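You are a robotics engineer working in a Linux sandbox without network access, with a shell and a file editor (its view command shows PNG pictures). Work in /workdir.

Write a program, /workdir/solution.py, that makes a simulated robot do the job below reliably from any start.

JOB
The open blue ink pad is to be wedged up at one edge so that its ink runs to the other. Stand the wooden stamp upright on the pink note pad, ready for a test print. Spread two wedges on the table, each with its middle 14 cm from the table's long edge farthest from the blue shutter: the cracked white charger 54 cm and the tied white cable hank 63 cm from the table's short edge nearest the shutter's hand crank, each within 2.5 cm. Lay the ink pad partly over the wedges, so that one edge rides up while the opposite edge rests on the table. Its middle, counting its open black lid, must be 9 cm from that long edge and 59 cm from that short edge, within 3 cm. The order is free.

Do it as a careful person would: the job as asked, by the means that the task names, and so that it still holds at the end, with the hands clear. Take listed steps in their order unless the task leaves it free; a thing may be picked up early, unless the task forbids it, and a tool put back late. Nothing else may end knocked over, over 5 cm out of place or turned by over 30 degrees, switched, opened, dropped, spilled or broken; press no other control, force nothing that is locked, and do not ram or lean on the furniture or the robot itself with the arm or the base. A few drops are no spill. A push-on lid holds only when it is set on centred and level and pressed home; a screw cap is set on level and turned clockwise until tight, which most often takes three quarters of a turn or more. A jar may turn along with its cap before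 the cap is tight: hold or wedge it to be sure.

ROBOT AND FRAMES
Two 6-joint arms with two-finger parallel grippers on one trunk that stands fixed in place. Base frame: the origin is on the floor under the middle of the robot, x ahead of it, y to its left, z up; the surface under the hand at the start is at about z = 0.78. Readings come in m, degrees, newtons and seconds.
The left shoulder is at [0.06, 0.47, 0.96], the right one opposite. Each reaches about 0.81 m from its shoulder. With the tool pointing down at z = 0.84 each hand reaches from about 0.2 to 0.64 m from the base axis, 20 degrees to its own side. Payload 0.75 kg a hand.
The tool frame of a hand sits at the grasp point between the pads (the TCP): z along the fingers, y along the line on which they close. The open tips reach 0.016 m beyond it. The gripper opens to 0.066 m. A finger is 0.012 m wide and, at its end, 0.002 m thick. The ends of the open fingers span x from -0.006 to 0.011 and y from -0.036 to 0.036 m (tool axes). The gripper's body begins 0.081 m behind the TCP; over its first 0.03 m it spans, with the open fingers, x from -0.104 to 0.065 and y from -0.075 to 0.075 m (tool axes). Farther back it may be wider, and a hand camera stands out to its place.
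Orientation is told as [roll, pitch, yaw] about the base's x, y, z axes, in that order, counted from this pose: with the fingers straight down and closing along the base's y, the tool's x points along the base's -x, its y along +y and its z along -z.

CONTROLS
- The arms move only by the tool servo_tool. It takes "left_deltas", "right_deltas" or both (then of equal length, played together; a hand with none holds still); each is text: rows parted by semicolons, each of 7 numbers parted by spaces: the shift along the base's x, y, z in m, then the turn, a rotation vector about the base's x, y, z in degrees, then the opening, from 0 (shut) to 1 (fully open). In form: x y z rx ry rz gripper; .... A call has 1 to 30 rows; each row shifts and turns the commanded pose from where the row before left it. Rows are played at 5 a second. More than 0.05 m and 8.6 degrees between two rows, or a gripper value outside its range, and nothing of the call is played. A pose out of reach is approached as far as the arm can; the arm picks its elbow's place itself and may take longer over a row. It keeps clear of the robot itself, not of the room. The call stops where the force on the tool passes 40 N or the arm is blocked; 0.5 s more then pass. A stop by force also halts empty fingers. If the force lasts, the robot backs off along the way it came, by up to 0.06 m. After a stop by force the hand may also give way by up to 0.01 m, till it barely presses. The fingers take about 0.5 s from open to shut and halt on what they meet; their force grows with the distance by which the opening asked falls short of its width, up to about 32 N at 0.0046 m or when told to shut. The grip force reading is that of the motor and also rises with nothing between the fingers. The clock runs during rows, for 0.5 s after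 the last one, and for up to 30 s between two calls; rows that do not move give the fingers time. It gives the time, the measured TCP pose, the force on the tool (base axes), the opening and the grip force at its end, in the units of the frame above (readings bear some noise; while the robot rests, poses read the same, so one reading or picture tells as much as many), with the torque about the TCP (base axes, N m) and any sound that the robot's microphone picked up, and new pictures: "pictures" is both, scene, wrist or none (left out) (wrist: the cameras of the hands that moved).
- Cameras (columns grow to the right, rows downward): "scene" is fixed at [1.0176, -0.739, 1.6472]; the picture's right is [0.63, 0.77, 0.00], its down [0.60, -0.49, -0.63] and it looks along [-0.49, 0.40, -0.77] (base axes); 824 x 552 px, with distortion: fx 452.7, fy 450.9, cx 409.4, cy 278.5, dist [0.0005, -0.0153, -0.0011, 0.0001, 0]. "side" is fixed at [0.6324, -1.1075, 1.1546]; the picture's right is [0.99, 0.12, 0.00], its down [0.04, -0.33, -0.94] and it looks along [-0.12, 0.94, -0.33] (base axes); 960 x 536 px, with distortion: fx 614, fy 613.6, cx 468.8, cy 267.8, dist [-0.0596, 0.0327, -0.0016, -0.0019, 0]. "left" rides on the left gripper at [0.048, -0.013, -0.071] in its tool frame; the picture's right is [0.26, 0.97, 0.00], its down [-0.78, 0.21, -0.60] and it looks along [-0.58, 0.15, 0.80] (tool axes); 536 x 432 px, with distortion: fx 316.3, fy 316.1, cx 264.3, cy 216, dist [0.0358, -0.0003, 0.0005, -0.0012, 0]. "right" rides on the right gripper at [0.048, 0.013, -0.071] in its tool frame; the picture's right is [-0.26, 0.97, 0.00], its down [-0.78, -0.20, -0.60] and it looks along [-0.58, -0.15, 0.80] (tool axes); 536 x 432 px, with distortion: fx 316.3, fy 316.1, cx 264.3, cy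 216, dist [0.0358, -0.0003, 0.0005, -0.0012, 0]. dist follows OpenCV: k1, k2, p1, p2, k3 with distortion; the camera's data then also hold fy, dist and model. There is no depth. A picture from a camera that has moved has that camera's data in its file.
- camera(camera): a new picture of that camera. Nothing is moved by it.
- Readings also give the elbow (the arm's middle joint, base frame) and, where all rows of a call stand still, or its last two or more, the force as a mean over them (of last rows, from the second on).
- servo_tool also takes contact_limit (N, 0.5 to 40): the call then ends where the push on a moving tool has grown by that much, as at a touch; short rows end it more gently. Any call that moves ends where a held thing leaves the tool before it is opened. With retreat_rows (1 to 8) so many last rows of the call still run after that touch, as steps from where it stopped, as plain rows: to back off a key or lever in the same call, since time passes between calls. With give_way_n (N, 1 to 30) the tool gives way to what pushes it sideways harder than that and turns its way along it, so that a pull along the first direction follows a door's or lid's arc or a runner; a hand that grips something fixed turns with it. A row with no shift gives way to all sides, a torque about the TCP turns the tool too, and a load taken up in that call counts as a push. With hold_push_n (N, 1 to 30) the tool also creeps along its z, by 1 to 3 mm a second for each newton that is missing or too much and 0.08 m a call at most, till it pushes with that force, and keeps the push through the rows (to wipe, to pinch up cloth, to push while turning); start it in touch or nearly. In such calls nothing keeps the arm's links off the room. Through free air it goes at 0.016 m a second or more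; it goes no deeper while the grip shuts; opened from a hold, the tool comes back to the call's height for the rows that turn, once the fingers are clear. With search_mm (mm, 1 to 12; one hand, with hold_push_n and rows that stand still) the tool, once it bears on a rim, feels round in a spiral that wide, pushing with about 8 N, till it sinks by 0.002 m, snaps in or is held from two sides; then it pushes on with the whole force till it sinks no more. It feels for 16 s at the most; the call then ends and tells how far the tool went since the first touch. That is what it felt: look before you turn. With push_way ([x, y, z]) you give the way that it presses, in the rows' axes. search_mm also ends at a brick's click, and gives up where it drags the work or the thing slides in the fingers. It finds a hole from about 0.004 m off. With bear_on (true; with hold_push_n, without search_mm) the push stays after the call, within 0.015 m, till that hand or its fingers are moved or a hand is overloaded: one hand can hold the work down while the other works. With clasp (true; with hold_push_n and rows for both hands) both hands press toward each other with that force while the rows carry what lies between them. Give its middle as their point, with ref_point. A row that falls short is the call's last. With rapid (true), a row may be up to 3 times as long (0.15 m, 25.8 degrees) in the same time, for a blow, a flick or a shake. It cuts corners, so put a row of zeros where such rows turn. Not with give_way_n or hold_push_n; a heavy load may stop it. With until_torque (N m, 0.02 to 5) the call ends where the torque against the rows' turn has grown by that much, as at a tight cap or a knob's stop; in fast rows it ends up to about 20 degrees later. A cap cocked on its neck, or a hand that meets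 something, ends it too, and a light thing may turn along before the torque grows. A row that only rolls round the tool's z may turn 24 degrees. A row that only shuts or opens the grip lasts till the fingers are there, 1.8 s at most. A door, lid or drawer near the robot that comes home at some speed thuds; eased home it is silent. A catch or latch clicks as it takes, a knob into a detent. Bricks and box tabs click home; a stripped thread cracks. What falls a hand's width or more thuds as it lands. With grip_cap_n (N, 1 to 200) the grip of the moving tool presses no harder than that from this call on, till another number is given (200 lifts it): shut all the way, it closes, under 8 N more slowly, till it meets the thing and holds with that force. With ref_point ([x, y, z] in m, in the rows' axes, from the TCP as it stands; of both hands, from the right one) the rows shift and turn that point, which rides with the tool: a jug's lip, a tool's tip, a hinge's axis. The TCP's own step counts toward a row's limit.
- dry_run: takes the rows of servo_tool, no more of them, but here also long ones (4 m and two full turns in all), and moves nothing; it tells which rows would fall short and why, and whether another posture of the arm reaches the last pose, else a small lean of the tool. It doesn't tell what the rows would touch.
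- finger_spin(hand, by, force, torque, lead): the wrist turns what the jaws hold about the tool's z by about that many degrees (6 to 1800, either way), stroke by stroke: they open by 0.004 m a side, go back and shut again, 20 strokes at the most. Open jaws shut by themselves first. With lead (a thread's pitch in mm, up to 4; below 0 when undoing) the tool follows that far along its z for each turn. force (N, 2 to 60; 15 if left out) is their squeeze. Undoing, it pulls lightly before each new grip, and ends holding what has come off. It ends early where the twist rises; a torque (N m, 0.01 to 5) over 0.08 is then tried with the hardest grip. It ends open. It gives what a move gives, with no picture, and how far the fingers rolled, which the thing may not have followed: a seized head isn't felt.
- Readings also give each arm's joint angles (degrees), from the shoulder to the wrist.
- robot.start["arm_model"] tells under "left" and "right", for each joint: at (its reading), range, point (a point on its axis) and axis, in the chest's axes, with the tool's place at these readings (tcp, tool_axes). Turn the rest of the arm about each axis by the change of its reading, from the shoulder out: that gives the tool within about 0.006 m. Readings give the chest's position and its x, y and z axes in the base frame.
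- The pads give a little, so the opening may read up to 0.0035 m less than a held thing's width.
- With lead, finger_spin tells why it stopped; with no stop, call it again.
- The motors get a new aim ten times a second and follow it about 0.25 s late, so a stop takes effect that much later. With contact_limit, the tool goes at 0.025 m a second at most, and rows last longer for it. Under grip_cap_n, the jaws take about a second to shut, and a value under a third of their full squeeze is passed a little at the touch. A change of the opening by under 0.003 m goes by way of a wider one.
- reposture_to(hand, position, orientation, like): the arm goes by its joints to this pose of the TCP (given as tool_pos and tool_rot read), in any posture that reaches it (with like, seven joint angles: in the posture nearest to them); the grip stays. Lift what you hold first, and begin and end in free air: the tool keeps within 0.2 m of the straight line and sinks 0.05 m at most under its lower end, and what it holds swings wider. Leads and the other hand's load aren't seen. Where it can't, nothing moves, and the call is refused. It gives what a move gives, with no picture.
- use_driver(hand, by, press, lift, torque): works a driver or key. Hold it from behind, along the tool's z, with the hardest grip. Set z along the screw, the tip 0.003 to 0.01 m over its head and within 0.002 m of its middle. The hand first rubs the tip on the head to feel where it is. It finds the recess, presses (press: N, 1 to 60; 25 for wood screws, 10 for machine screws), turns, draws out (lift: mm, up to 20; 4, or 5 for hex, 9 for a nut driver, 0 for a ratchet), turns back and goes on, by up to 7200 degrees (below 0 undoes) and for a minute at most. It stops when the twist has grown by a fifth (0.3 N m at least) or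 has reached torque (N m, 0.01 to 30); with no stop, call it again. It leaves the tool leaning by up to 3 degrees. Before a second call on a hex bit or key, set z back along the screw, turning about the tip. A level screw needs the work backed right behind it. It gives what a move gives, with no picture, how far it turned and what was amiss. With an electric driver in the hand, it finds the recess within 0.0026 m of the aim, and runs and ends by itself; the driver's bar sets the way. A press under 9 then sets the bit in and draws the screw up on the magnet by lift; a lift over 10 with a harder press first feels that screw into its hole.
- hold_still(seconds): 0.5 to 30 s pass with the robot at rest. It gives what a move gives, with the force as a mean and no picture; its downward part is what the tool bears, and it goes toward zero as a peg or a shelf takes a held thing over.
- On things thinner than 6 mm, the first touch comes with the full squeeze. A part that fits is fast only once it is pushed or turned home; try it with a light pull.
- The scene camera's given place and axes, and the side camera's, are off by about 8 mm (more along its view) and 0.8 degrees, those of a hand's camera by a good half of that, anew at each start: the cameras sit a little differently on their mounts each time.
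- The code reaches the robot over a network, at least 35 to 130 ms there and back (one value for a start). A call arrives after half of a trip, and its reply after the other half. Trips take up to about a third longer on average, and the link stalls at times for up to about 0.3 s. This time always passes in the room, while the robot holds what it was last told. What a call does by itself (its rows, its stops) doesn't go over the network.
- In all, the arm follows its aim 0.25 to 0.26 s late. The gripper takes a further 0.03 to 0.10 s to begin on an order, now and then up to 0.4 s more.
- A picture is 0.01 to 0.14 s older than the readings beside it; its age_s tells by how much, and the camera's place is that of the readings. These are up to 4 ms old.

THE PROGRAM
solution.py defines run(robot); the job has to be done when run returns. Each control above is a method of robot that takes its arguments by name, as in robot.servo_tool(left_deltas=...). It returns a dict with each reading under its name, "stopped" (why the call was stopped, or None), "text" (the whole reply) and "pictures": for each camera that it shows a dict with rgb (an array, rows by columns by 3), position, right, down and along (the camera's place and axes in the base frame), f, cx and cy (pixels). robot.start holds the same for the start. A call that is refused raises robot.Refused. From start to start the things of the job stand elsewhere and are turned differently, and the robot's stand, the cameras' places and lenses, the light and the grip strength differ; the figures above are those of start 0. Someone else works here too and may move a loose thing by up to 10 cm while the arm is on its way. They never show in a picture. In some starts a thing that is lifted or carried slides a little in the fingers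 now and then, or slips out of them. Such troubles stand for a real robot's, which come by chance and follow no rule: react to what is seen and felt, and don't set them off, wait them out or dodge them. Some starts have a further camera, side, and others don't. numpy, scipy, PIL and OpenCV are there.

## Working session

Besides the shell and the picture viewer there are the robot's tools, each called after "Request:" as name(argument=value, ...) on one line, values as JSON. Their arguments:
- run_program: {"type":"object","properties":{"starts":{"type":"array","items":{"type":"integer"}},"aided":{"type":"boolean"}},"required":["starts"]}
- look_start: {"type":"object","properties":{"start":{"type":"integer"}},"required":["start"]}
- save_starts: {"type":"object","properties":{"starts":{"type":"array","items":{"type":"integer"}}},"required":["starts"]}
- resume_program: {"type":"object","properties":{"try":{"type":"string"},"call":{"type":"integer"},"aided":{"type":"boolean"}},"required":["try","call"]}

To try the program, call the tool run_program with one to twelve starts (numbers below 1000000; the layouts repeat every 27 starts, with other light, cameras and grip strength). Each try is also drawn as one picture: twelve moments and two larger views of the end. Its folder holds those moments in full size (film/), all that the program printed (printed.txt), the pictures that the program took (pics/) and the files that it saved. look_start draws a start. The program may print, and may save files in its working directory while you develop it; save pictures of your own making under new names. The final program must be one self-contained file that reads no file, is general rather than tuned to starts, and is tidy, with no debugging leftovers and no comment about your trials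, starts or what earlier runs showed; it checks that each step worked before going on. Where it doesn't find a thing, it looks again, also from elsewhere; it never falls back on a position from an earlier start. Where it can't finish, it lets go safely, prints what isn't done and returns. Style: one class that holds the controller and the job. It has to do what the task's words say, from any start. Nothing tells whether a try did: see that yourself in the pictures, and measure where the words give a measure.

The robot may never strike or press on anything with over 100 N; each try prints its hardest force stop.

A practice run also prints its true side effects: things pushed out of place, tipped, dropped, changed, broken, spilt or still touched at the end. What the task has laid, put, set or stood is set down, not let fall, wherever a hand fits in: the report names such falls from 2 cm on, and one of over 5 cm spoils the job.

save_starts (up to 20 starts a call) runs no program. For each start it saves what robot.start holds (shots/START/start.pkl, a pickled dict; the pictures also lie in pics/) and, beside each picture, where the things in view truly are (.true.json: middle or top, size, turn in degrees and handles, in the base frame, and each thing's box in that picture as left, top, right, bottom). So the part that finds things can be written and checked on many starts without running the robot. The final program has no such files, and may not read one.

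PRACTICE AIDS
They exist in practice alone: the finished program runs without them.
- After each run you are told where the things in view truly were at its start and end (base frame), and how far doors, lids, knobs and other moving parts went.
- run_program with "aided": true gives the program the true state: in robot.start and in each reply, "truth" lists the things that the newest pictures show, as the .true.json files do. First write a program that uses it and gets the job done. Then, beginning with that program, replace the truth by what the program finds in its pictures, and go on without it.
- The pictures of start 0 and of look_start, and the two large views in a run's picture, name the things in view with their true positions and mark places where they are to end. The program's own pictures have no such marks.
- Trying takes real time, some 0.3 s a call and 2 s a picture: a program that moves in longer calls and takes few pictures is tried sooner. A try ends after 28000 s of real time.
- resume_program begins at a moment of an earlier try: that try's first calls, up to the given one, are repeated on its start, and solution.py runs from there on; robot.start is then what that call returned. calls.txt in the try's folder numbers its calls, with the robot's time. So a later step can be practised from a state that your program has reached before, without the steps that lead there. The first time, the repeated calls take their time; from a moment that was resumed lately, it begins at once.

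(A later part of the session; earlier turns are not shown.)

```bash
cd /workdir && cat src/b_geom.py src/c_table.py
```

```text
# ---------------------------------------------------------------- geometry

def first(pair):
    return pair[0]


def turn(vector):
    return cv2.Rodrigues(np.asarray(vector, float))[0]


def yawed(angle):
    return turn(UP * angle)


def turn_between(a, b):
    """Rotation vector that takes orientation a to orientation b."""
    return Rotation.from_matrix(b @ a.T).as_rotvec()


def grid(low, high, step, z):
    x, y = np.meshgrid(np.arange(low[0], high[0], step), np.arange(low[1], high[1], step), indexing='ij')
    return np.stack([x, y, np.full_like(x, z)], -1)


def tool_pose(arm, q):
    """TCP position, tool axes and Jacobian for the joint angles q."""
    R, t, axes, points = np.eye(3), np.zeros(3), [], []
    for axis, point, angle in zip(arm.axes, arm.points, q - arm.q0):
        axes.append(R @ axis)
        points.append(R @ point + t)
        joint = turn(axis * angle)
        t, R = t + R @ (point - joint @ point), R @ joint
    p = R @ arm.p0 + t
    return p, R @ arm.R0, np.c_[np.cross(axes, p - np.array(points)), axes].T


def joint_angles(arm, p, R, q):
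    """Joint angles near q that put the tool at the pose, or as near to it as they get."""
    for _ in range(40):
        at, axes, jacobian = tool_pose(arm, q)
        miss = np.r_[p - at, turn_between(axes, R)]
        if abs(miss).max() < 1e-5:
            break
        step = jacobian.T @ np.linalg.solve(jacobian @ jacobian.T + 1e-4 * np.eye(6), miss)
        q = q + step * min(1.0, 0.4 / abs(step).max())
        q[2] = max(q[2], 0.4)
    return q


def error_kernel(arm, postures, others):
    """Covariance between the errors of the read tool pose in two lists of postures."""
    def causes(q):
        _, R, jacobian = tool_pose(arm, q)
        return np.c_[jacobian * (0.01, 0.01, 0.01, 0.03, 0.03, 0.03), 0.012 * np.eye(6, 3),
                     np.kron(np.diag([0.008, 0.03]), R)]

    shared = np.concatenate([causes(q) for q in postures]) @ np.concatenate([causes(q) for q in others]).T
    apart = (np.array(postures)[:, None] - np.array(others)) / (0.6, 0.6, 0.8, 1.0, 1.0, 1.5)
    return shared + np.kron(np.exp(-0.5 * (apart ** 2).sum(2)), np.diag(np.repeat([0.002, 0.008], 3) ** 2))


# ---------------------------------------------------------------- cameras

def make_view(picture):
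    u, _, vt = np.linalg.svd(np.array([picture['right'], picture['down'], picture['along']], float).T)
    rgb = np.asarray(picture['rgb'])[..., :3].astype(np.float32)
    return SimpleNamespace(R=u @ vt, C=np.array(picture['position'], float), rgb=rgb, memo={},
                           f=np.array([picture['f'], picture.get('fy', picture['f'])], float),
                           c=np.array([picture['cx'], picture['cy']], float),
                           dist=np.array(picture.get('dist', np.zeros(5)), float))


def moved(view, R, C):
    return SimpleNamespace(**{**vars(view), 'R': R, 'C': C})


def project(view, points):
    local = (np.asarray(points, float) - view.C) @ view.R
    depth = np.maximum(local[..., 2], 1e-3)
    x, y = np.clip(local[..., 0] / depth, -1.6, 1.6), np.clip(local[..., 1] / depth, -1.6, 1.6)
    k1, k2, p1, p2, k3 = view.dist
    r2 = x * x + y * y
    k = 1 + r2 * (k1 + r2 * (k2 + r2 * k3))
    bent = np.stack([x * k + 2 * p1 * x * y + p2 * (r2 + 2 * x * x), y * k + p1 * (r2 + 2 * y * y) + 2 * p2 * x * y], -1)
    return bent * view.f + view.c


def rays(view, pixels):
    matrix = np.array([[view.f[0], 0, view.c[0]], [0, view.f[1], view.c[1]], [0, 0, 1]])
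    flat = cv2.undistortPoints(np.asarray(pixels, float).reshape(-1, 1, 2), matrix, view.dist).reshape(-1, 2)
    return np.c_[flat, np.ones(len(flat))] @ view.R.T


def on_plane(view, pixels, z):
    along = rays(view, pixels)
    return view.C + along * ((z - view.C[2]) / along[:, 2])[:, None]


def inside(view, pixels, margin=2):
    return ((pixels >= margin) & (pixels < np.array(view.rgb.shape[1::-1]) - 1 - margin)).all(-1)


def sample(image, pixels):
    """Values of the image at a two-dimensional array of pixels."""
    pixels = np.asarray(pixels, np.float32)
    return cv2.remap(image, pixels[..., 0], pixels[..., 1], cv2.INTER_LINEAR, borderMode=cv2.BORDER_REPLICATE)


def tones(view, blur=0.6):
    """Log brightness, redness (over green) and yellowness (green over blue) of each pixel."""
    if blur not in view.memo:
        r, g, b = np.moveaxis(np.log(cv2.GaussianBlur(view.rgb, (0, 0), blur) + 6), 2, 0)
        view.memo[blur] = np.dstack([(r + g + b) / 3, r - g, g - b])
    return view.memo[blur]


# ---------------------------------------------------------------- the table as a reference

GROUND = grid(0.006 - TABLE / 2, TABLE / 2 - 0.006, MAP_STEP, TABLE_Z)


def table_edge(view, axis, sign, reach):
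    """Pixels along one edge of the table top, sought within reach of where the view expects it."""
    along = np.linspace(-0.48, 0.48, 160) * TABLE[1 - axis]
    across = np.arange(-reach - 0.04, reach + 0.015, 0.001)
    points = np.full((len(along), len(across), 3), TABLE_Z)
    points[..., axis] = sign * (TABLE[axis] / 2 + across)
    points[..., 1 - axis] = along[:, None]
    pixels = project(view, points)
    seen = inside(view, pixels)
    strip = cv2.blur(sample(tones(view), pixels), (1, 3))
    change = np.linalg.norm((strip - np.median(strip[:, :30], 1)[:, None]) / (0.45, 0.10, 0.16), axis=2)
    off_table = cv2.blur(np.clip(2 * change - 0.8, 0, 1), (11, 1))
    gain = (np.roll(off_table, -6, 1) - 1.5 * np.roll(off_table, 6, 1)).clip(0)
    gain *= np.roll(seen, -6, 1) & np.roll(seen, 12, 1) & (abs(across) <= reach)
    rows, best, line = np.arange(len(along)), 4.0, None
    for slope in np.linspace(-0.8, 0.8, 51) * reach:
        columns = np.arange(len(across)) + np.round(slope * along / 0.001).astype(int)[:, None]
        columns = columns.clip(0, len(across) - 1)
        total = np.take_along_axis(gain, columns, 1).sum(0)
        if total.max() > best:
            best, line = total.max(), columns[:, total.argmax()]
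    if line is None:
        return np.zeros((0, 2))
    near = (line[:, None] + np.arange(-5, 6)).clip(0, len(across) - 1)
    colour = np.exp(strip[..., :1]) * (strip * (0, 1, 1) + (1, 0, 0))
    steep = np.take_along_axis(np.linalg.norm(np.gradient(colour, axis=1), axis=2), near, 1)
    weight = (steep - 0.5 * steep.max(1, keepdims=True)).clip(1e-9)
    edge = (pixels[rows[:, None], near] * weight[..., None]).sum(1) / weight.sum(1)[:, None]
    return edge[gain[rows, line] > 0.4]


def find_table(view):
    """The view re-posed in the table's frame, and that frame's origin in the base frame; None without a table."""
    step = 0.004
    ground = grid((0.0, -0.95), (1.3, 0.95), step, TABLE_Z)
    pixels = project(view, ground)
    top, seen = sample(tones(view), pixels), inside(view, pixels)
    wood = np.median(top[seen & (abs(ground[..., 0] - 0.6) < 0.2) & (abs(ground[..., 1]) < 0.4)], 0)
    like = np.exp(-0.5 * (((top - wood) / (0.7, 0.08, 0.14)) ** 2).sum(2))
    window = tuple(int(n) for n in TABLE[::-1] / step)
    cover = cv2.boxFilter(np.where(seen, like - 0.45, 0), -1, window, borderType=cv2.BORDER_CONSTANT)
    x = np.r_[np.zeros(4), ground[np.unravel_index(cover.argmax(), cover.shape)][:2]]

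    def posed(x):
        return moved(view, turn(x[:3]) @ view.R, view.C - (x[4], x[5], x[3]))

    def misses(x):
        e = [on_plane(posed(x), edge, TABLE_Z)[:, axis] * sign - TABLE[axis] / 2 for axis, sign, edge in edges]
        e = np.concatenate(e) / 0.002
        return np.r_[0.3 * e / (1 + e * e) ** 0.25, x[:3] / 0.012, x[3] / 0.008]

    for reach in (0.07, 0.03, 0.012):
        edges = [(axis, sign, table_edge(posed(x), axis, sign, reach)) for axis in (0, 1) for sign in (-1, 1)]
        edges = [edge for edge in edges if len(edge[2]) > 5]
        if len(edges) < 3:
            return None
        x = least_squares(misses, x, x_scale=0.01).x
    return posed(x), np.r_[x[4:], 0]


def wood_tones(view, blur=0.6):
    """Tones counted from those of the bare table top in this view."""
    if 'wood' not in view.memo:
        pixels = project(view, GROUND[::2, ::2])
        tone = sample(tones(view), pixels)[inside(view, pixels)]
        if len(tone) < 50:
            tone = tones(view).reshape(-1, 3)
        view.memo['wood'] = np.median(tone[tone[:, 2] > np.percentile(tone[:, 2], 90) - 0.15], 0)
    return tones(view, blur) - view.memo['wood']


def top_view(view, ground):
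    """Log brightness of the table top as if seen from above, and a mask of where it is bare wood."""
    if 'bare' not in view.memo:
        tone = wood_tones(view, 1.0)
        bare = ((tone > (-0.9, -0.09, -0.15)) & (tone < (0.55, 0.2, 0.25))).all(2)
        view.memo['bare'] = cv2.erode(bare.astype(np.float32), np.ones((5, 5)))
        view.memo['levels'] = [tones(view, blur)[..., 0].copy() for blur in (0.3, 1.0, 2.0, 4.0)]
    pixels = project(view, ground).astype(np.float32)
    a, b = np.gradient(pixels, axis=(0, 1))
    level = np.log2(np.sqrt(abs(a[..., 0] * b[..., 1] - a[..., 1] * b[..., 0])).clip(1, 8))
    light = sum(sample(image, pixels) * (1 - abs(level - k)).clip(0) for k, image in enumerate(view.memo['levels']))
    steep = np.linalg.norm(ground - view.C, axis=2) < 3.2 * (view.C[2] - TABLE_Z)
    return light, ((sample(view.memo['bare'], pixels) > 0.99) & inside(view, pixels) & steep).astype(np.float32)


def grain(light, mask, fine, coarse):
    """The wood's grain between two scales, freed of shading and contrast."""
    def smooth(image, sigma):
        return cv2.GaussianBlur(image * mask, (0, 0), sigma) / (cv2.GaussianBlur(mask, (0, 0), sigma) + 1e-4)

    band = smooth(light, fine) - smooth(light, coarse)
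    return band / np.sqrt(smooth(band * band, 2 * coarse) + 0.008 ** 2)


def locate(view, table_map, pivot, doubt):
    """The view's true pose, from matching the grain that it shows with the table's map; None without a match.

    The given pose is doubted by doubt = (radians, metres), with turns taken about the pivot.
    """
    i, j = np.nonzero(top_view(view, GROUND[::4, ::4])[1])
    if len(i) < 60:
        return None
    window = np.s_[max(4 * i.min() - 30, 0):4 * i.max() + 30, max(4 * j.min() - 30, 0):4 * j.max() + 30]
    ground, map_light, map_mask = GROUND[window], table_map[0][window], table_map[1][window]
    prior = np.diag(np.repeat(doubt, 3) ** -2.0)

    def posed(x):
        return moved(view, turn(x[:3]) @ view.R, pivot + turn(x[:3]) @ (view.C - pivot) + x[3:])

    def flow(x, points, ways):
        """How far the points on the table shift in the given ways with each part of the pose."""
        sight = points - posed(x).C
        normal = np.c_[ways, -(ways * sight[:, :2]).sum(1) / sight[:, 2]]
        return np.c_[np.cross(points - pivot - x[3:], normal), normal]

    def match_patches(x):
        light, mask = top_view(posed(x), ground)
        seen, known = grain(light, mask, 1.2, 6) * mask, np.pad(grain(map_light, map_mask, 1.2, 6) * map_mask, 32)
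        stride, points, shifts = int(np.clip(np.sqrt(mask.sum() / 120), 6, 20)), [], []
        for i in range(0, seen.shape[0] - 32, stride):
            for j in range(0, seen.shape[1] - 40, stride):
                if mask[i:i + 32, j:j + 40].mean() > 0.5:
                    fit = cv2.matchTemplate(known[i:i + 96, j:j + 104], seen[i:i + 32, j:j + 40], cv2.TM_CCORR)
                    points.append(ground[i + 16, j + 20])
                    shifts.append(np.unravel_index(fit.argmax(), fit.shape))
        if len(points) < 4:
            return x
        spread = np.array([0.002, 0.004])
        shifts = (np.array(shifts) - 32) * MAP_STEP / spread
        slopes = np.stack([flow(x, np.array(points), np.tile(way, (len(points), 1))) for way in np.eye(2) / spread], 1)
        random, trials = np.random.default_rng(0), []
        for _ in range(150):
            use = random.choice(len(points), 2, replace=False)
            for _ in range(3):
                J = slopes[use].reshape(-1, 6)
                step = np.linalg.solve(J.T @ J + prior, J.T @ shifts[use].ravel() - prior @ x)
                miss = np.linalg.norm(slopes @ step - shifts, axis=1)
                use = miss < 2.5
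            trials.append((np.exp(-miss ** 2 / 4).sum() - 0.1 * (x + step) @ prior @ (x + step), x + step))
        return max(trials, key=first)[1]

    def align(x, fine, coarse):
        light, mask = top_view(posed(x), ground)
        mask *= map_mask
        use = cv2.erode(mask, np.ones((3, 3))) > 0
        use[::2] = False
        if use.sum() < 400:
            return x, 0.0
        seen, known = grain(light, mask, fine, coarse)[use], grain(map_light, mask, fine, coarse)
        layers, sight = [known, *np.gradient(known, MAP_STEP)], (ground[use] - posed(x).C) @ posed(x).R
        for _ in range(8):
            now = posed(x)
            along = sight @ now.R.T
            hits = now.C + along * ((TABLE_Z - now.C[2]) / along[:, 2])[:, None]
            cells = (hits[:, :2] - ground[0, 0, :2]).T / MAP_STEP
            found = np.stack([map_coordinates(layer, cells, order=1) for layer in layers], 1)
            J, miss = flow(x, hits, found[:, 1:]), seen - found[:, 0]
            weight = 1 / (1 + (miss / 0.8) ** 2) / (10 * fine ** 2)
            x = x + 1.3 * np.linalg.solve(J.T @ (J * weight[:, None]) + prior, J.T @ (weight * miss) - prior @ x)
        return x, np.corrcoef(seen, found[:, 0])[0, 1]

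    for spin in (None, 0.0, 0.07, -0.07):
        x = np.zeros(6) if spin is None else match_patches(np.r_[0, 0, spin, 0, 0, 0])
        for fine, coarse in ((2.5, 10), (1.2, 6), (1.2, 6)):
            x, likeness = align(x, fine, coarse)
        view.memo['likeness'] = likeness
        if likeness > (0.8 if spin is None else 0.7) and x @ prior @ x < 60:
            return posed(x)
    return None


def fit_outline(image, outline, upward, doubt, reaches):
    """The parameters x with which the pixels outline(x) lie on the image's edges, and the share of them that does.

    The image rises across each edge in the way given by upward.
    """
    x = np.zeros(len(doubt))
    for reach in reaches:
        probes = outline(x)[:, None] + np.arange(-reach, reach, 0.25)[:, None] * upward[:, None]
        rise = np.gradient(sample(image, probes), axis=1)
        weight = (rise - 0.6 * rise.max(1, keepdims=True)).clip(1e-9)[..., None]
        edges = (probes * weight).sum(1) / weight.sum(1)

        def misses(x):
            e = ((outline(x) - edges) * upward).sum(1) / 0.5
            return np.r_[0.5 * e / (1 + e * e) ** 0.25, x / doubt]

        x = least_squares(misses, x, x_scale=doubt).x
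    return x, (abs(misses(x)[:len(upward)]) < 0.6).mean()


def outline_normals(view, lines):
    way = np.gradient(project(view, lines), axis=1)
    return way[..., ::-1] * (1, -1) / np.linalg.norm(way, axis=2, keepdims=True)


def find_mount(view, opening):
    """A hand camera's true pose in the tool frame, from the outline of the open fingers; None if it is unclear."""
    corner_a, corner_b = np.array([0.0084, opening / 2 + 0.0004, 0.0169]), np.array([-0.0018, opening / 2, 0.0161])
    outline = [(corner_a + (0.0051, 0.0106, -0.025), corner_a), (corner_a, corner_b),
               (corner_b, corner_b + (-0.0137, 0.0036, -0.04))]
    share = np.linspace(0.08, 0.92, 24)[:, None]
    lines = np.array([(a + share * (b - a)) * (1, side, 1) for side in (-1, 1) for a, b in outline])
    outward = (outline_normals(view, lines) * np.repeat([1, -1], 3)[:, None, None]).reshape(-1, 2)
    points = lines.reshape(-1, 3)
    slope = np.dstack(np.gradient(tones(view, 2.0)[..., 0])[::-1]).clip(-0.08, 0.08)
    steps = np.arange(-0.012, 0.0121, 0.001)
    shifts = np.stack(np.meshgrid(steps, steps, 1.4 * steps), -1).reshape(-1, 1, 3) @ view.R.T
    shift = shifts[(sample(slope, project(view, points - shifts)) * outward).sum((1, 2)).argmax(), 0]

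    def posed(x):
        return moved(view, turn(x[:3]) @ view.R, view.C + shift + x[3:])

    x, share = fit_outline(np.exp(tones(view)[..., 0]), lambda x: project(posed(x), points), outward,
                           np.repeat([0.006, 0.004], 3), (5, 2.5))
    return posed(x) if share > 0.8 else None
```

```bash
cd /workdir && cat src/d_things.py; cat dev/log.py dev/drop.py; ls runs runs/024*
```

```text
# ---------------------------------------------------------------- the things and how they look

def face(length, width, z, x=0.0, y=0.0):
    """Points that fill a level rectangle."""
    a, b = np.meshgrid(np.linspace(-0.5, 0.5, 6), np.linspace(-0.5, 0.5, 6))
    return np.c_[x + length * a.ravel(), y + width * b.ravel(), np.full(a.size, z)]


def rim(length, width, z, x=0.0, y=0.0):
    """Points along the sides of a level rectangle."""
    share, end = np.linspace(-0.42, 0.42, 8), np.full(8, 0.5)
    return np.c_[x + length * np.r_[share, share, end, -end], y + width * np.r_[end, -end, share, share], np.full(32, z)]


def hoop(length, width, z, x=0.0):
    """Points along a level ellipse."""
    angle = np.arange(16) * np.pi / 8
    return np.c_[x + length / 2 * np.cos(angle), width / 2 * np.sin(angle), np.full(16, z)]


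def loops(z):
    return np.r_[hoop(0.038, 0.018, z, -0.022), hoop(0.038, 0.018, z, 0.022)]


# A thing's origin is the middle of its underside, and fingers close along its y. Its solids are (middle, size).
# Its looks are (colour, weight, points); under a negative weight the points should not show the colour.
MODELS = {
    'stack': SimpleNamespace(
        solids=[((0, 0, 0.061), (0.145, 0.19, 0.122))],
        looks=[('lit carton', 2, np.r_[face(0.11, 0.15, 0.122), rim(0.128, 0.168, 0.122)]),
               ('carton', 1, rim(0.125, 0.165, 0.004)), ('lit carton', -1, rim(0.145, 0.185, 0.122))]),
    'box': SimpleNamespace(solids=[((0, 0, BOX_HEIGHT / 2), (0.085, 0.135, BOX_HEIGHT))]),
    'pad': SimpleNamespace(
        solids=[((0, 0, 0.008), (0.11, 0.144, 0.016))], grip=(0, 0, 0.008), width=0.002, opening=0.036,
        lid_walls=[(0, (0.054, 0.02, 0.004), np.pi / 2), (0, (-0.054, 0.02, 0.004), np.pi / 2), (1, (0, 0.071, 0.004), 0)],
        looks=[('felt', 2, np.r_[face(0.09, 0.05, 0.014, y=-0.037), rim(0.1, 0.0625, 0.014, y=-0.037)]),
               ('felt', -1, rim(0.1065, 0.069, 0.015, y=-0.037)), ('grey', 1, rim(0.105, 0.065, 0.006, y=0.037))]),
    'sheet': SimpleNamespace(
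        solids=[((0, 0, 0), (0.208, 0.146, 0.001))],
        looks=[('paper', 2, np.r_[face(0.17, 0.11, 0), rim(0.196, 0.134, 0)]), ('paper', -1, rim(0.208, 0.146, 0))]),
    'notes': SimpleNamespace(
        solids=[((0, 0, 0.004), (0.076, 0.076, 0.008))],
        looks=[('pink', 2, np.r_[face(0.06, 0.06, 0.01), rim(0.074, 0.074, 0.01), rim(0.074, 0.074, 0.002)]),
               ('pink', -1, rim(0.11, 0.11, 0.005))]),
    'stamp': SimpleNamespace(
        solids=[((0, 0, 0.01), (0.062, 0.032, 0.02)), ((0, 0, 0.049), (0.031, 0.031, 0.058))],
        grip=(0, 0, 0.062), width=0.031, opening=0.06, skews=(0,),
        looks=[('orange', 2, np.r_[hoop(0.013, 0.013, 0.034), hoop(0.024, 0.024, 0.05), hoop(0.029, 0.029, 0.062),
                                   hoop(0.02, 0.02, 0.072)]),
               ('orange', 1.5, np.r_[rim(0.059, 0.029, 0.018), rim(0.058, 0.028, 0.006)]),
               ('orange', -1, hoop(0.085, 0.085, 0.07))]),
    'charger': SimpleNamespace(
        solids=[((-0.009, 0, 0.013), (0.052, 0.046, 0.026)), ((0.026, 0, 0.013), (0.018, 0.03, 0.006))],
        grip=(-0.009, 0, 0.013), width=0.046, opening=0.066, skews=(0, 0.22, -0.22, 0.44, -0.44),
        crest=rim(0.052, 0.046, 0.026, -0.009),
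        looks=[('white', 2, np.r_[face(0.036, 0.03, 0.026, -0.009), rim(0.046, 0.04, 0.025, -0.009)]),
               ('grey', 1, rim(0.049, 0.043, 0.005, -0.009)), ('white', -1, rim(0.055, 0.049, 0.024, -0.009)),
               ('light', -1, rim(0.11, 0.1, 0.013, -0.009)),
               ('grey', 0.4, np.linspace((0.024, -0.0095, 0.013), (0.033, -0.0095, 0.013), 6))]),
    'hank': SimpleNamespace(
        solids=[((0, 0, 0.008), (0.088, 0.026, 0.016))],
        grip=(0, 0, 0.008), width=0.02, opening=0.06, skews=(0, 0.25, -0.25, 0.5, -0.5, 0.75, -0.75),
        crest=hoop(0.088, 0.026, 0.016),
        looks=[('light', 2, np.r_[loops(0.013), loops(0.005)]), ('grey', 1, np.r_[loops(0.014), loops(0.003)]),
               ('light', -0.5, face(0.004, 0.012, 0.015)), ('light', -1, rim(0.115, 0.055, 0.008))]),
}


def colours(view):
    """Evidence, from -1 to 1, for each colour at each pixel; 0 where the view is hidden."""
    if 'colours' not in view.memo:
        def ramp(value, none, full):
            return ((value - none) / (full - none)).clip(0, 1)

        light, red, yellow = np.moveaxis(wood_tones(view), 2, 0)
        grey = ramp(yellow, -0.05, -0.13) * ramp(abs(red + 0.05), 0.13, 0.07)
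        carton = ramp(red, -0.11, -0.18) * ramp(yellow, -0.65, -0.55)
        found = {'grey': grey, 'white': grey * ramp(light, 0.4, 0.7), 'light': grey * ramp(light, 0.0, 0.35),
                 'carton': carton, 'lit carton': carton * ramp(light, 0.45, 0.7), 'felt': ramp(yellow, -0.4, -0.6),
                 'paper': ramp(light, 0.3, 0.55) * ramp(red, -0.18, -0.11),
                 'pink': ramp(red, 0.05, 0.16) * ramp(yellow, -0.06, -0.2),
                 'orange': ramp(red, 0.035, 0.11) * ramp(yellow, -0.18, -0.08), 'any': np.ones_like(light)}
        view.memo['colours'] = {name: 2 * share - 1 for name, share in found.items()}
    return view.memo['colours']


def blanked(view, bodies):
    """A copy of the view with no evidence where these convex bodies lie."""
    shown = np.ones(view.rgb.shape[:2], np.float32)
    for points in bodies:
        points = points[(points - view.C) @ view.R[:, 2] > 0.015]
        if len(points) > 2:
            cv2.fillConvexPoly(shown, cv2.convexHull(np.round(project(view, points)).astype(np.int32)), 0.0)
    evidence = {name: image * shown for name, image in colours(view).items()}
    return SimpleNamespace(**{**vars(view), 'memo': {**view.memo, 'colours': evidence}})


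def axes_of(pose):
    """Axes of a pose, which is (x, y, z, roll, pitch, yaw)."""
    return Rotation.from_euler('xyz', np.asarray(pose)[..., 3:]).as_matrix()


def twisted(name, pose, angle):
    """A thing's pose after a turn about the upright through its grip."""
    point = pose[:3] + axes_of(pose) @ MODELS[name].grip
    return np.r_[point + yawed(angle) @ (pose[:3] - point), pose[3:5], pose[5] + angle]


def likeness(view, name, poses, every=1, hidden=0.0):
    """How well the view shows the thing at each pose, at most 1; hidden is what its unseen parts count for."""
    axes, total = axes_of(poses).transpose(0, 2, 1), 0
    for colour, weight, points in MODELS[name].looks:
        pixels = project(view, poses[:, None, :3] + points[::every] @ axes).astype(np.float32)
        total += weight * cv2.remap(colours(view)[colour], pixels, None, cv2.INTER_LINEAR).mean(1)
        if hidden:
            total += abs(weight) * hidden * (1 - cv2.remap(colours(view)['any'], pixels, None, cv2.INTER_LINEAR).mean(1))
    return total / sum(abs(weight) for _, weight, _ in MODELS[name].looks)


def refine(view, name, pose, spread=(0.003, 0.003, 0, 0, 0, 0.04), rounds=9, hidden=0.0, pull=0.0):
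    """The best likeness around a pose, and the pose that has it; straying by the spread costs pull."""
    random, scatter, start = np.random.default_rng(0), np.diag(np.square(spread)), pose
    for _ in range(rounds):
        poses = random.multivariate_normal(pose, scatter, 160)
        strayed = (((poses - start) / np.maximum(spread, 1e-3)) ** 2).sum(1)
        best = poses[np.argsort(likeness(view, name, poses, hidden=hidden) - pull * strayed)[-20:]]
        pose, scatter = best.mean(0), 0.3 * scatter + 0.7 * np.cov(best.T)
    return likeness(view, name, pose[None], hidden=hidden)[0], pose


def search(view, name, low, high, rest):
    """The best likeness of a thing between two corners, and the pose that has it; rest is (z, roll, pitch)."""
    colour, _, points = MODELS[name].looks[0]
    places, middle = grid(low, high, 0.007, rest[0]), axes_of([0, 0, *rest, 0]) @ points.mean(0)
    pixels = project(view, places + middle[2] * UP)
    nearby = sample(cv2.dilate(colours(view)[colour], np.ones((7, 7))), pixels)
    places = places[(nearby > 0.3) & inside(view, pixels)]
    places = places[::len(places) // 1300 + 1]
    poses = np.concatenate([np.c_[places - yawed(yaw) @ (middle * (1, 1, 0)), np.tile((*rest[1:], yaw), (len(places), 1))]
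                            for yaw in np.radians(np.arange(0, 360, 15))])
    if len(poses):
        poses = poses[np.argsort(-likeness(view, name, poses, every=3))]
    results = []
    while len(poses) and len(results) < 6:
        results.append(refine(view, name, poses[0], (0.004, 0.004, 0, 0, 0, 0.12)))
        apart = poses - poses[0]
        poses = poses[(np.linalg.norm(apart[:, :2], axis=1) > 0.03) | (np.cos(apart[:, 5]) < 0.75)]
    results = [(fit, pose) for fit, pose in results if (abs(pose[:2]) < TABLE / 2 - 0.02).all()]
    return max(results, key=first, default=(-1.0, None))


def read_print(view, pose):
    """The charger's pose, turned by quarter turns to suit its green print: the shorter line is nearer the prongs."""
    face_up = grid((-0.018, -0.018), (0.018, 0.018), 0.0005, 0.013)
    pixels = project(view, pose[:3] + (face_up + MODELS['charger'].grip) @ axes_of(pose).T)
    red, shown = sample(tones(view)[..., 1], pixels), sample(colours(view)['any'], pixels) * inside(view, pixels)
    ink = (np.median(red) - red - 0.04).clip(0) * shown
    if ink.max() < 0.04 or shown.mean() < 0.9 or np.linalg.norm(pose[:3] - view.C) > 0.4:
        return pose
    spots = face_up[..., 0] + 1j * face_up[..., 1]
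    spots -= np.average(spots, weights=ink)
    lengthwise, pointed = (np.average(spots ** power, weights=ink) for power in (2, 3))
    options = [(-(lengthwise * 1j ** (-2 * k)).real + 100 * (pointed * 1j ** (-3 * k)).real, k) for k in range(4)]
    quarters = max(options, key=first)[1]
    if not quarters:
        return pose
    fit, turned = refine(view, 'charger', twisted('charger', pose, quarters * np.pi / 2), hidden=UNSEEN)
    return turned if fit > likeness(view, 'charger', pose[None], hidden=UNSEEN)[0] - 0.18 else pose


def trace_felt(view, pose):
    """The pad's pose, bettered by the outline of its felt where a close view shows that clearly."""
    corners = (0, -0.037, 0.014) + np.array([(1, 1, 0), (-1, 1, 0), (-1, -1, 0), (1, -1, 0)]) * (0.0497, 0.031, 0)
    lines = np.linspace(corners, np.roll(corners, -1, 0), 26, axis=1)[:, 2:-2]
    inward = outline_normals(view, lines @ axes_of(pose).T + pose[:3])
    pixels = project(view, lines @ axes_of(pose).T + pose[:3])
    shown = sample(cv2.erode(abs(colours(view)['felt']), np.ones((9, 9))), pixels + 8 * inward) > 0
    shown &= inside(view, pixels, 8) & (sample(colours(view)['felt'], pixels + 8 * inward) > 0)
    if (shown.sum(1) < 4).any():
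        return pose
    x, share = fit_outline(cv2.GaussianBlur(view.rgb[..., 2] - view.rgb[..., 0], (0, 0), 0.7),
                           lambda x: project(view, lines[shown] @ axes_of(pose + x).T + (pose + x)[:3]),
                           inward[shown], np.repeat([0.02, 0.2], 3), (12, 5, 2.5))
    return pose + x if share > 0.7 else pose


def rest_pad(view, pose):
    """The pad's pose with its tilt, moved along the line of sight onto what it must rest on."""
    _, pose = refine(view, 'pad', pose, (0.004, 0.004, 0.008, 0.05, 0.08, 0.03), rounds=22, hidden=UNSEEN)
    pose = trace_felt(view, pose)
    pose[3:5] *= np.linalg.norm(pose[3:5]) > 0.07
    sight = pose[:3] + axes_of(pose) @ (0, -0.037, 0.014) - view.C
    lowest = bodies('pad', pose)[0][:, 2].min()
    for level in (TABLE_Z, TABLE_Z + BOX_HEIGHT):
        if abs(lowest - level) < 0.016:
            pose[:3] += sight * (level - lowest) / sight[2]
    return refine(view, 'pad', pose, (0.002, 0.002, 0, 0, 0, 0.02), hidden=UNSEEN)[1]


# ---------------------------------------------------------------- room for the hand

def block(middle, size, step=0.025):
    """Points that fill a box."""
    ticks = [m + s * np.linspace(-0.5, 0.5, int(s / step) + 2) for m, s in zip(middle, size)]
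    return np.stack(np.meshgrid(*ticks), -1).reshape(-1, 3)


def bodies(name, pose):
    return [block(*solid) @ axes_of(pose).T + pose[:3] for solid in MODELS[name].solids]


def solids(name, pose):
    return [(pose[:3] + axes_of(pose) @ middle, axes_of(pose), np.array(size) / 2) for middle, size in MODELS[name].solids]


def fingers(opening):
    """Points of each finger in the tool frame."""
    points = np.array([(x, opening / 2 + y, 0.016 - 0.066 * s) for s in np.linspace(0, 1, 8)
                       for x in np.linspace(-0.003 - 0.024 * s, 0.009 + 0.02 * s, 3) for y in (0, 0.002 + 0.028 * s)])
    return [points, points * (1, -1, 1)]


PALM = np.concatenate([block((0, 0, -0.08), (0.06, 0.15, 0.04)), block((0.054, 0, -0.08), (0.03, 0.05, 0.026)),
                       block((-0.078, 0, -0.118), (0.056, 0.048, 0.044)), block((0, 0, -0.17), (0.07, 0.07, 0.13), 0.035)])


def gap(points, obstacles):
    """Distance from the points to the nearest of the boxes."""
    return min((np.linalg.norm((abs((points - middle) @ axes) - half).clip(0), axis=1).min()
                for middle, axes, half in obstacles), default=1.0)


def hand_gap(p, R, opening, obstacles):
    """Room around a hand; its fingertips may come down to the table."""
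    palm = PALM @ R.T + p
    return min(gap(np.r_[np.concatenate(fingers(opening)) @ R.T + p, palm], obstacles), palm[:, 2].min() - TABLE_Z - 0.005)


# ======== DEV
import pickle, time as _time
_NAMES = {'pad': ('ink pad', 0), 'notes': ('sticky notes', 0), 'stamp': ('rubber stamp', 0),
          'charger': ('cracked wall charger', -90), 'hank': ('tied cable hank', 90)}


_LOG = []
_print = print


def print(*a):
    _LOG.append(' '.join(map(str, a)))


class Spy:
    def __init__(self, robot):
        self._r, self.start, self.Refused = robot, robot.start, robot.Refused
        self.truth, self.n, self.last, self.t = {}, 0, robot.start, 0.0
        self.note(robot.start)

    def note(self, reply):
        self.last = reply
        self.t = reply.get('time_s', self.t)
        for t in reply.get('truth') or []:
            self.truth[t['name']] = t

    def __getattr__(self, name):
        def call(**kw):
            reply = getattr(self._r, name)(**kw)
            self.n += 1
            self.note(reply)
            if reply.get('stopped'):
                print(f'  [{self.n}] STOP', reply['stopped'])
            for line in reply.get('text', '').split('\n'):
                if 'sound' in line or 'thud' in line:
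                    print(f'  [{self.n}]', line[:150])
            return reply
        return call


_locate = locate
_LIKE = [0]
VERBOSE = False


def locate(view, *a):
    r = _locate(view, *a)
    _LIKE[0] = view.memo.get('likeness', 0) * (1 if r else -1)
    return r


class Dev(InkPadJob):
    records = []

    def say(self, *a):
        print(f'[{self.robot.n} {self.robot.t:.0f}s]', *a)

    def fmt(self, name, pose):
        if pose is None:
            return 'None'
        mid = pose[:3] + axes_of(pose) @ (0, 0, {'pad': .008, 'notes': .005, 'stamp': .039, 'charger': .013, 'hank': .008}.get(name, 0))
        s = '%.0f %.0f %.0f r%.0f p%.0f y%.0f' % (*(1000 * (mid - TABLE_Z * UP)), *np.degrees(pose[3:5]), (np.degrees(pose[5]) + 180) % 360 - 180)
        t = self.robot.truth.get(_NAMES.get(name, ('', 0))[0])
        if t and 'packing table' in self.robot.truth:
            c = np.array(t['centre']) - np.r_[self.robot.truth['packing table']['top'][:2], 0]
            s += ' | err %.0f %.0f %.0f y%.0f tilt%s' % (*(1000 * (mid - c)), (np.degrees(pose[5]) - t['yaw'] - _NAMES[name][1] + 180) % 360 - 180, t['tilt'])
        return s

    def spot(self, view, name, hiders, near=None, rests=None, trust=0.0):
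        known = self.poses.get(name)
        pose = super().spot(view, name, hiders, near, rests, trust)
        hand = view.rgb.shape[1] < 700
        if hand or pose is None or (known is not None and self.shift(name, known, pose) > 0.008):
            v = blanked(view, [body for other in hiders if other in self.poses and other not in (name, 'notes') and (name, other) != ('pad', 'box') for body in bodies(other, self.poses[other])])
            at = pose if pose is not None else known
            fits = [likeness(v, name, at[None], hidden=h)[0] for h in (0, UNSEEN)] if at is not None else [0, 0]
            self.say('  spot', 'hand' if hand else 'scene', name, '%.2f/%.2f' % tuple(fits), self.fmt(name, pose), 'loc %.2f' % _LIKE[0] if hand else '')
        return pose

    def hand_view(self, arm, *a, **k):
        _LIKE[0] = 0
        view = super().hand_view(arm, *a, **k)
        self.records.append(dict(n=self.robot.n, arm=arm.name, R=view.R, C=view.C, rgb=view.rgb.astype(np.uint8), f=view.f, c=view.c, dist=view.dist,
                                 hand=self.hand(arm), opening=arm.opening, poses={k: v.copy() for k, v in self.poses.items()}, truth=dict(self.robot.truth),
                                 like=_LIKE[0], q=arm.q, read=(arm.p, arm.R), load=arm.load and vars(arm.load)))
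        return view

    def score(self):
        self.robot.camera(camera='scene')
        T = self.robot.truth
        if 'packing table' not in T:
            return
        at = {k: np.array(T[n]['centre']) - np.r_[T['packing table']['top'][:2], TABLE_Z] for k, (n, _) in _NAMES.items() if n in T}
        out = ['%s %.0f,%.0f z%.0f t%s y%.0f' % (k, *(1000 * (at[k][:2] - (TARGETS[k] if k in TARGETS else at['notes'][:2]))), 1000 * at[k][2], T[_NAMES[k][0]]['tilt'], T[_NAMES[k][0]]['yaw'] + _NAMES[k][1])
               for k in ('charger', 'hank', 'stamp', 'pad') if k in at]
        print('SCORE', ' | '.join(out))

    def survey(self):
        first = not self.poses
        super().survey()
        self.say('survey', '; '.join(f'{n} {self.fmt(n, self.poses.get(n))}' for n in _NAMES if first or n in self.undone()), 'undone', self.undone())

    def move(self, arm, *poses, **k):
        super().move(arm, *poses, **k)
        p, R = self.hand(arm)
        e, a = 1000 * (p - poses[-1][0]), np.degrees(turn_between(poses[-1][1], R))
        if VERBOSE or np.linalg.norm(e) > 14 or np.linalg.norm(a) > 4:
            self.say('    move', arm.name, np.round(1000 * poses[-1][0]), 'err', np.round(e), np.round(a, 1), 'q', np.round(np.degrees(arm.q)),
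                     'want', np.round(np.degrees(self.posture(arm, *poses[-1]))), 'F', self.robot.last.get(arm.name + '_ft_force'), 'o %.4f' % arm.opening)

    def descend(self, arm, p, R, within):
        n, before = self.robot.n, self.hand(arm)[0] - p
        super().descend(arm, p, R, within)
        at, axes = self.hand(arm)
        self.say('  descend', arm.load.name if arm.load else 'empty', 'x%d' % (self.robot.n - n), 'from', np.round(1000 * before), 'err', np.round(1000 * (at - p)), np.round(np.degrees(turn_between(R, axes)), 1), 'F', self.robot.last.get(arm.name + '_ft_force'))

    def pick(self, arm, name, p, R, skew):
        self.say('pick', name, arm.name, 'skew %.0f' % np.degrees(skew), 'lean %.0f roll %.0f' % (np.degrees(np.arccos(min(1, -R[2, 2]))), np.degrees(np.arcsin(R[2, 1]))), np.round(np.degrees(self.posture(arm, p, R))))
        super().pick(arm, name, p, R, skew)
        self.say('  held %.4f' % arm.opening)

    def put(self, arm, name, goal):
        self.say('put', name, self.fmt(name, goal).split('|')[0])
        super().put(arm, name, goal)

    def let_go(self, arm, opening, *a):
        self.say('  let go from %.4f' % arm.opening, 'F', self.robot.last.get(arm.name + '_ft_force'))
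        super().let_go(arm, opening, *a)


def run(robot):
    job = Dev(Spy(robot))
    t = _time.process_time()
    try:
        job.run()
    finally:
        print('cpu %.0f s, robot %.0f s, calls %d' % (_time.process_time() - t, job.robot.t, job.robot.n))
        job.score()
        open('log.txt', 'w').write('\n'.join(_LOG) + '\n')
        _print('\n'.join(line[:150] for line in _LOG if line[0] not in '[ ' or 'STOP' in line or 'thud' in line)[-900:])
        pickle.dump(dict(records=job.records, centre=job.centre, scene=job.scene and (job.scene.R, job.scene.C), map=job.map), open('records.pkl', 'wb'))


class Dev(Dev):
    """Lets things go on the way, to practise the recovery."""
    DROPS = None

    def travel(self, arm, p, R):
        if self.DROPS is None:
            self.DROPS = dict(PLAN[int(1e4 * abs(self.robot.start['left_tool_pos'][0])) % len(PLAN)])
            print('plan', self.DROPS)
        name = arm.load and arm.load.name
        if name not in self.DROPS:
            return super().travel(arm, p, R)
        share, lean = self.DROPS.pop(name)
        way = self.route(arm, p, R)
        a, b = way[0], way[-2]
        mid = a[0] + share * (b[0] - a[0]), turn(share * turn_between(a[1], b[1])) @ a[1]
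        self.move(arm, a, mid)
        if lean:
            self.move(arm, (mid[0], turn(lean * (mid[1] @ arm.load.R)[:, 0]) @ mid[1]))
        self.grip(arm, 0.03 if name == 'pad' else FULL_OPENING)
        self.robot.camera(camera='scene')
        t = self.robot.truth[_NAMES[name][0]]
        print('DROPPED', name, share, np.round(1000 * (np.array(t['centre']) - self.centre)), 'tilt', t['tilt'], 'yaw', t['yaw'])
        arm.load = None
        raise RuntimeError('forced drop')


PLAN = [dict(pad=(0.15, 0), stamp=(0.4, 0.6)), dict(pad=(0.3, 0), stamp=(0.2, -0.6)), dict(pad=(0.45, 0), stamp=(0.7, 0.6)),
        dict(pad=(0.6, 0), stamp=(0.5, -0.6)), dict(pad=(0.8, 0), stamp=(0.9, 0.6))]
PLAN = [dict(pad=(0.22, 0), charger=(0.5, 0.5)), dict(pad=(0.3, 0), hank=(0.9, 0.3)), dict(pad=(0.37, 0), charger=(0.9, 1.0))]
runs:
003_start8
004_start7
005_start7
006_start7
007_start7
008_start7
009_start7
010_start7
011_start4
011_start7
012_start1
012_start2
012_start4
012_start7
013_start1
013_start7
014_start1
014_start7
015_start1
015_start10
015_start5
015_start7
016_start0
016_start11
016_start12
016_start13
016_start14
016_start3
016_start6
016_start9
017_start15
017_start16
017_start17
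017_start18
017_start19
017_start20
017_start21
017_start22
017_start23
017_start24
017_start25
017_start26
018_start15
018_start25
018_start5
019_start18
019_start5
020_start1
020_start18
020_start5
021_start1
021_start2
021_start4
021_start7
021_start8
022_start7
023_start1
023_start2
023_start7
023_start8
024_start10
024_start12
024_start13
024_start14
024_start19
024_start3

runs/024_start10:
calls.txt
film
film.png
log.txt
pics
printed.txt
records.pkl
solution.py

runs/024_start12:
calls.txt
film
film.png
log.txt
pics
printed.txt
records.pkl
solution.py

runs/024_start13:
calls.txt
film
film.png
log.txt
pics
printed.txt
records.pkl
solution.py

runs/024_start14:
calls.txt
film
film.png
log.txt
pics
printed.txt
records.pkl
solution.py

runs/024_start19:
calls.txt
film
film.png
log.txt
pics
printed.txt
records.pkl
solution.py

runs/024_start3:
calls.txt
film
film.png
log.txt
pics
printed.txt
records.pkl
solution.py
```

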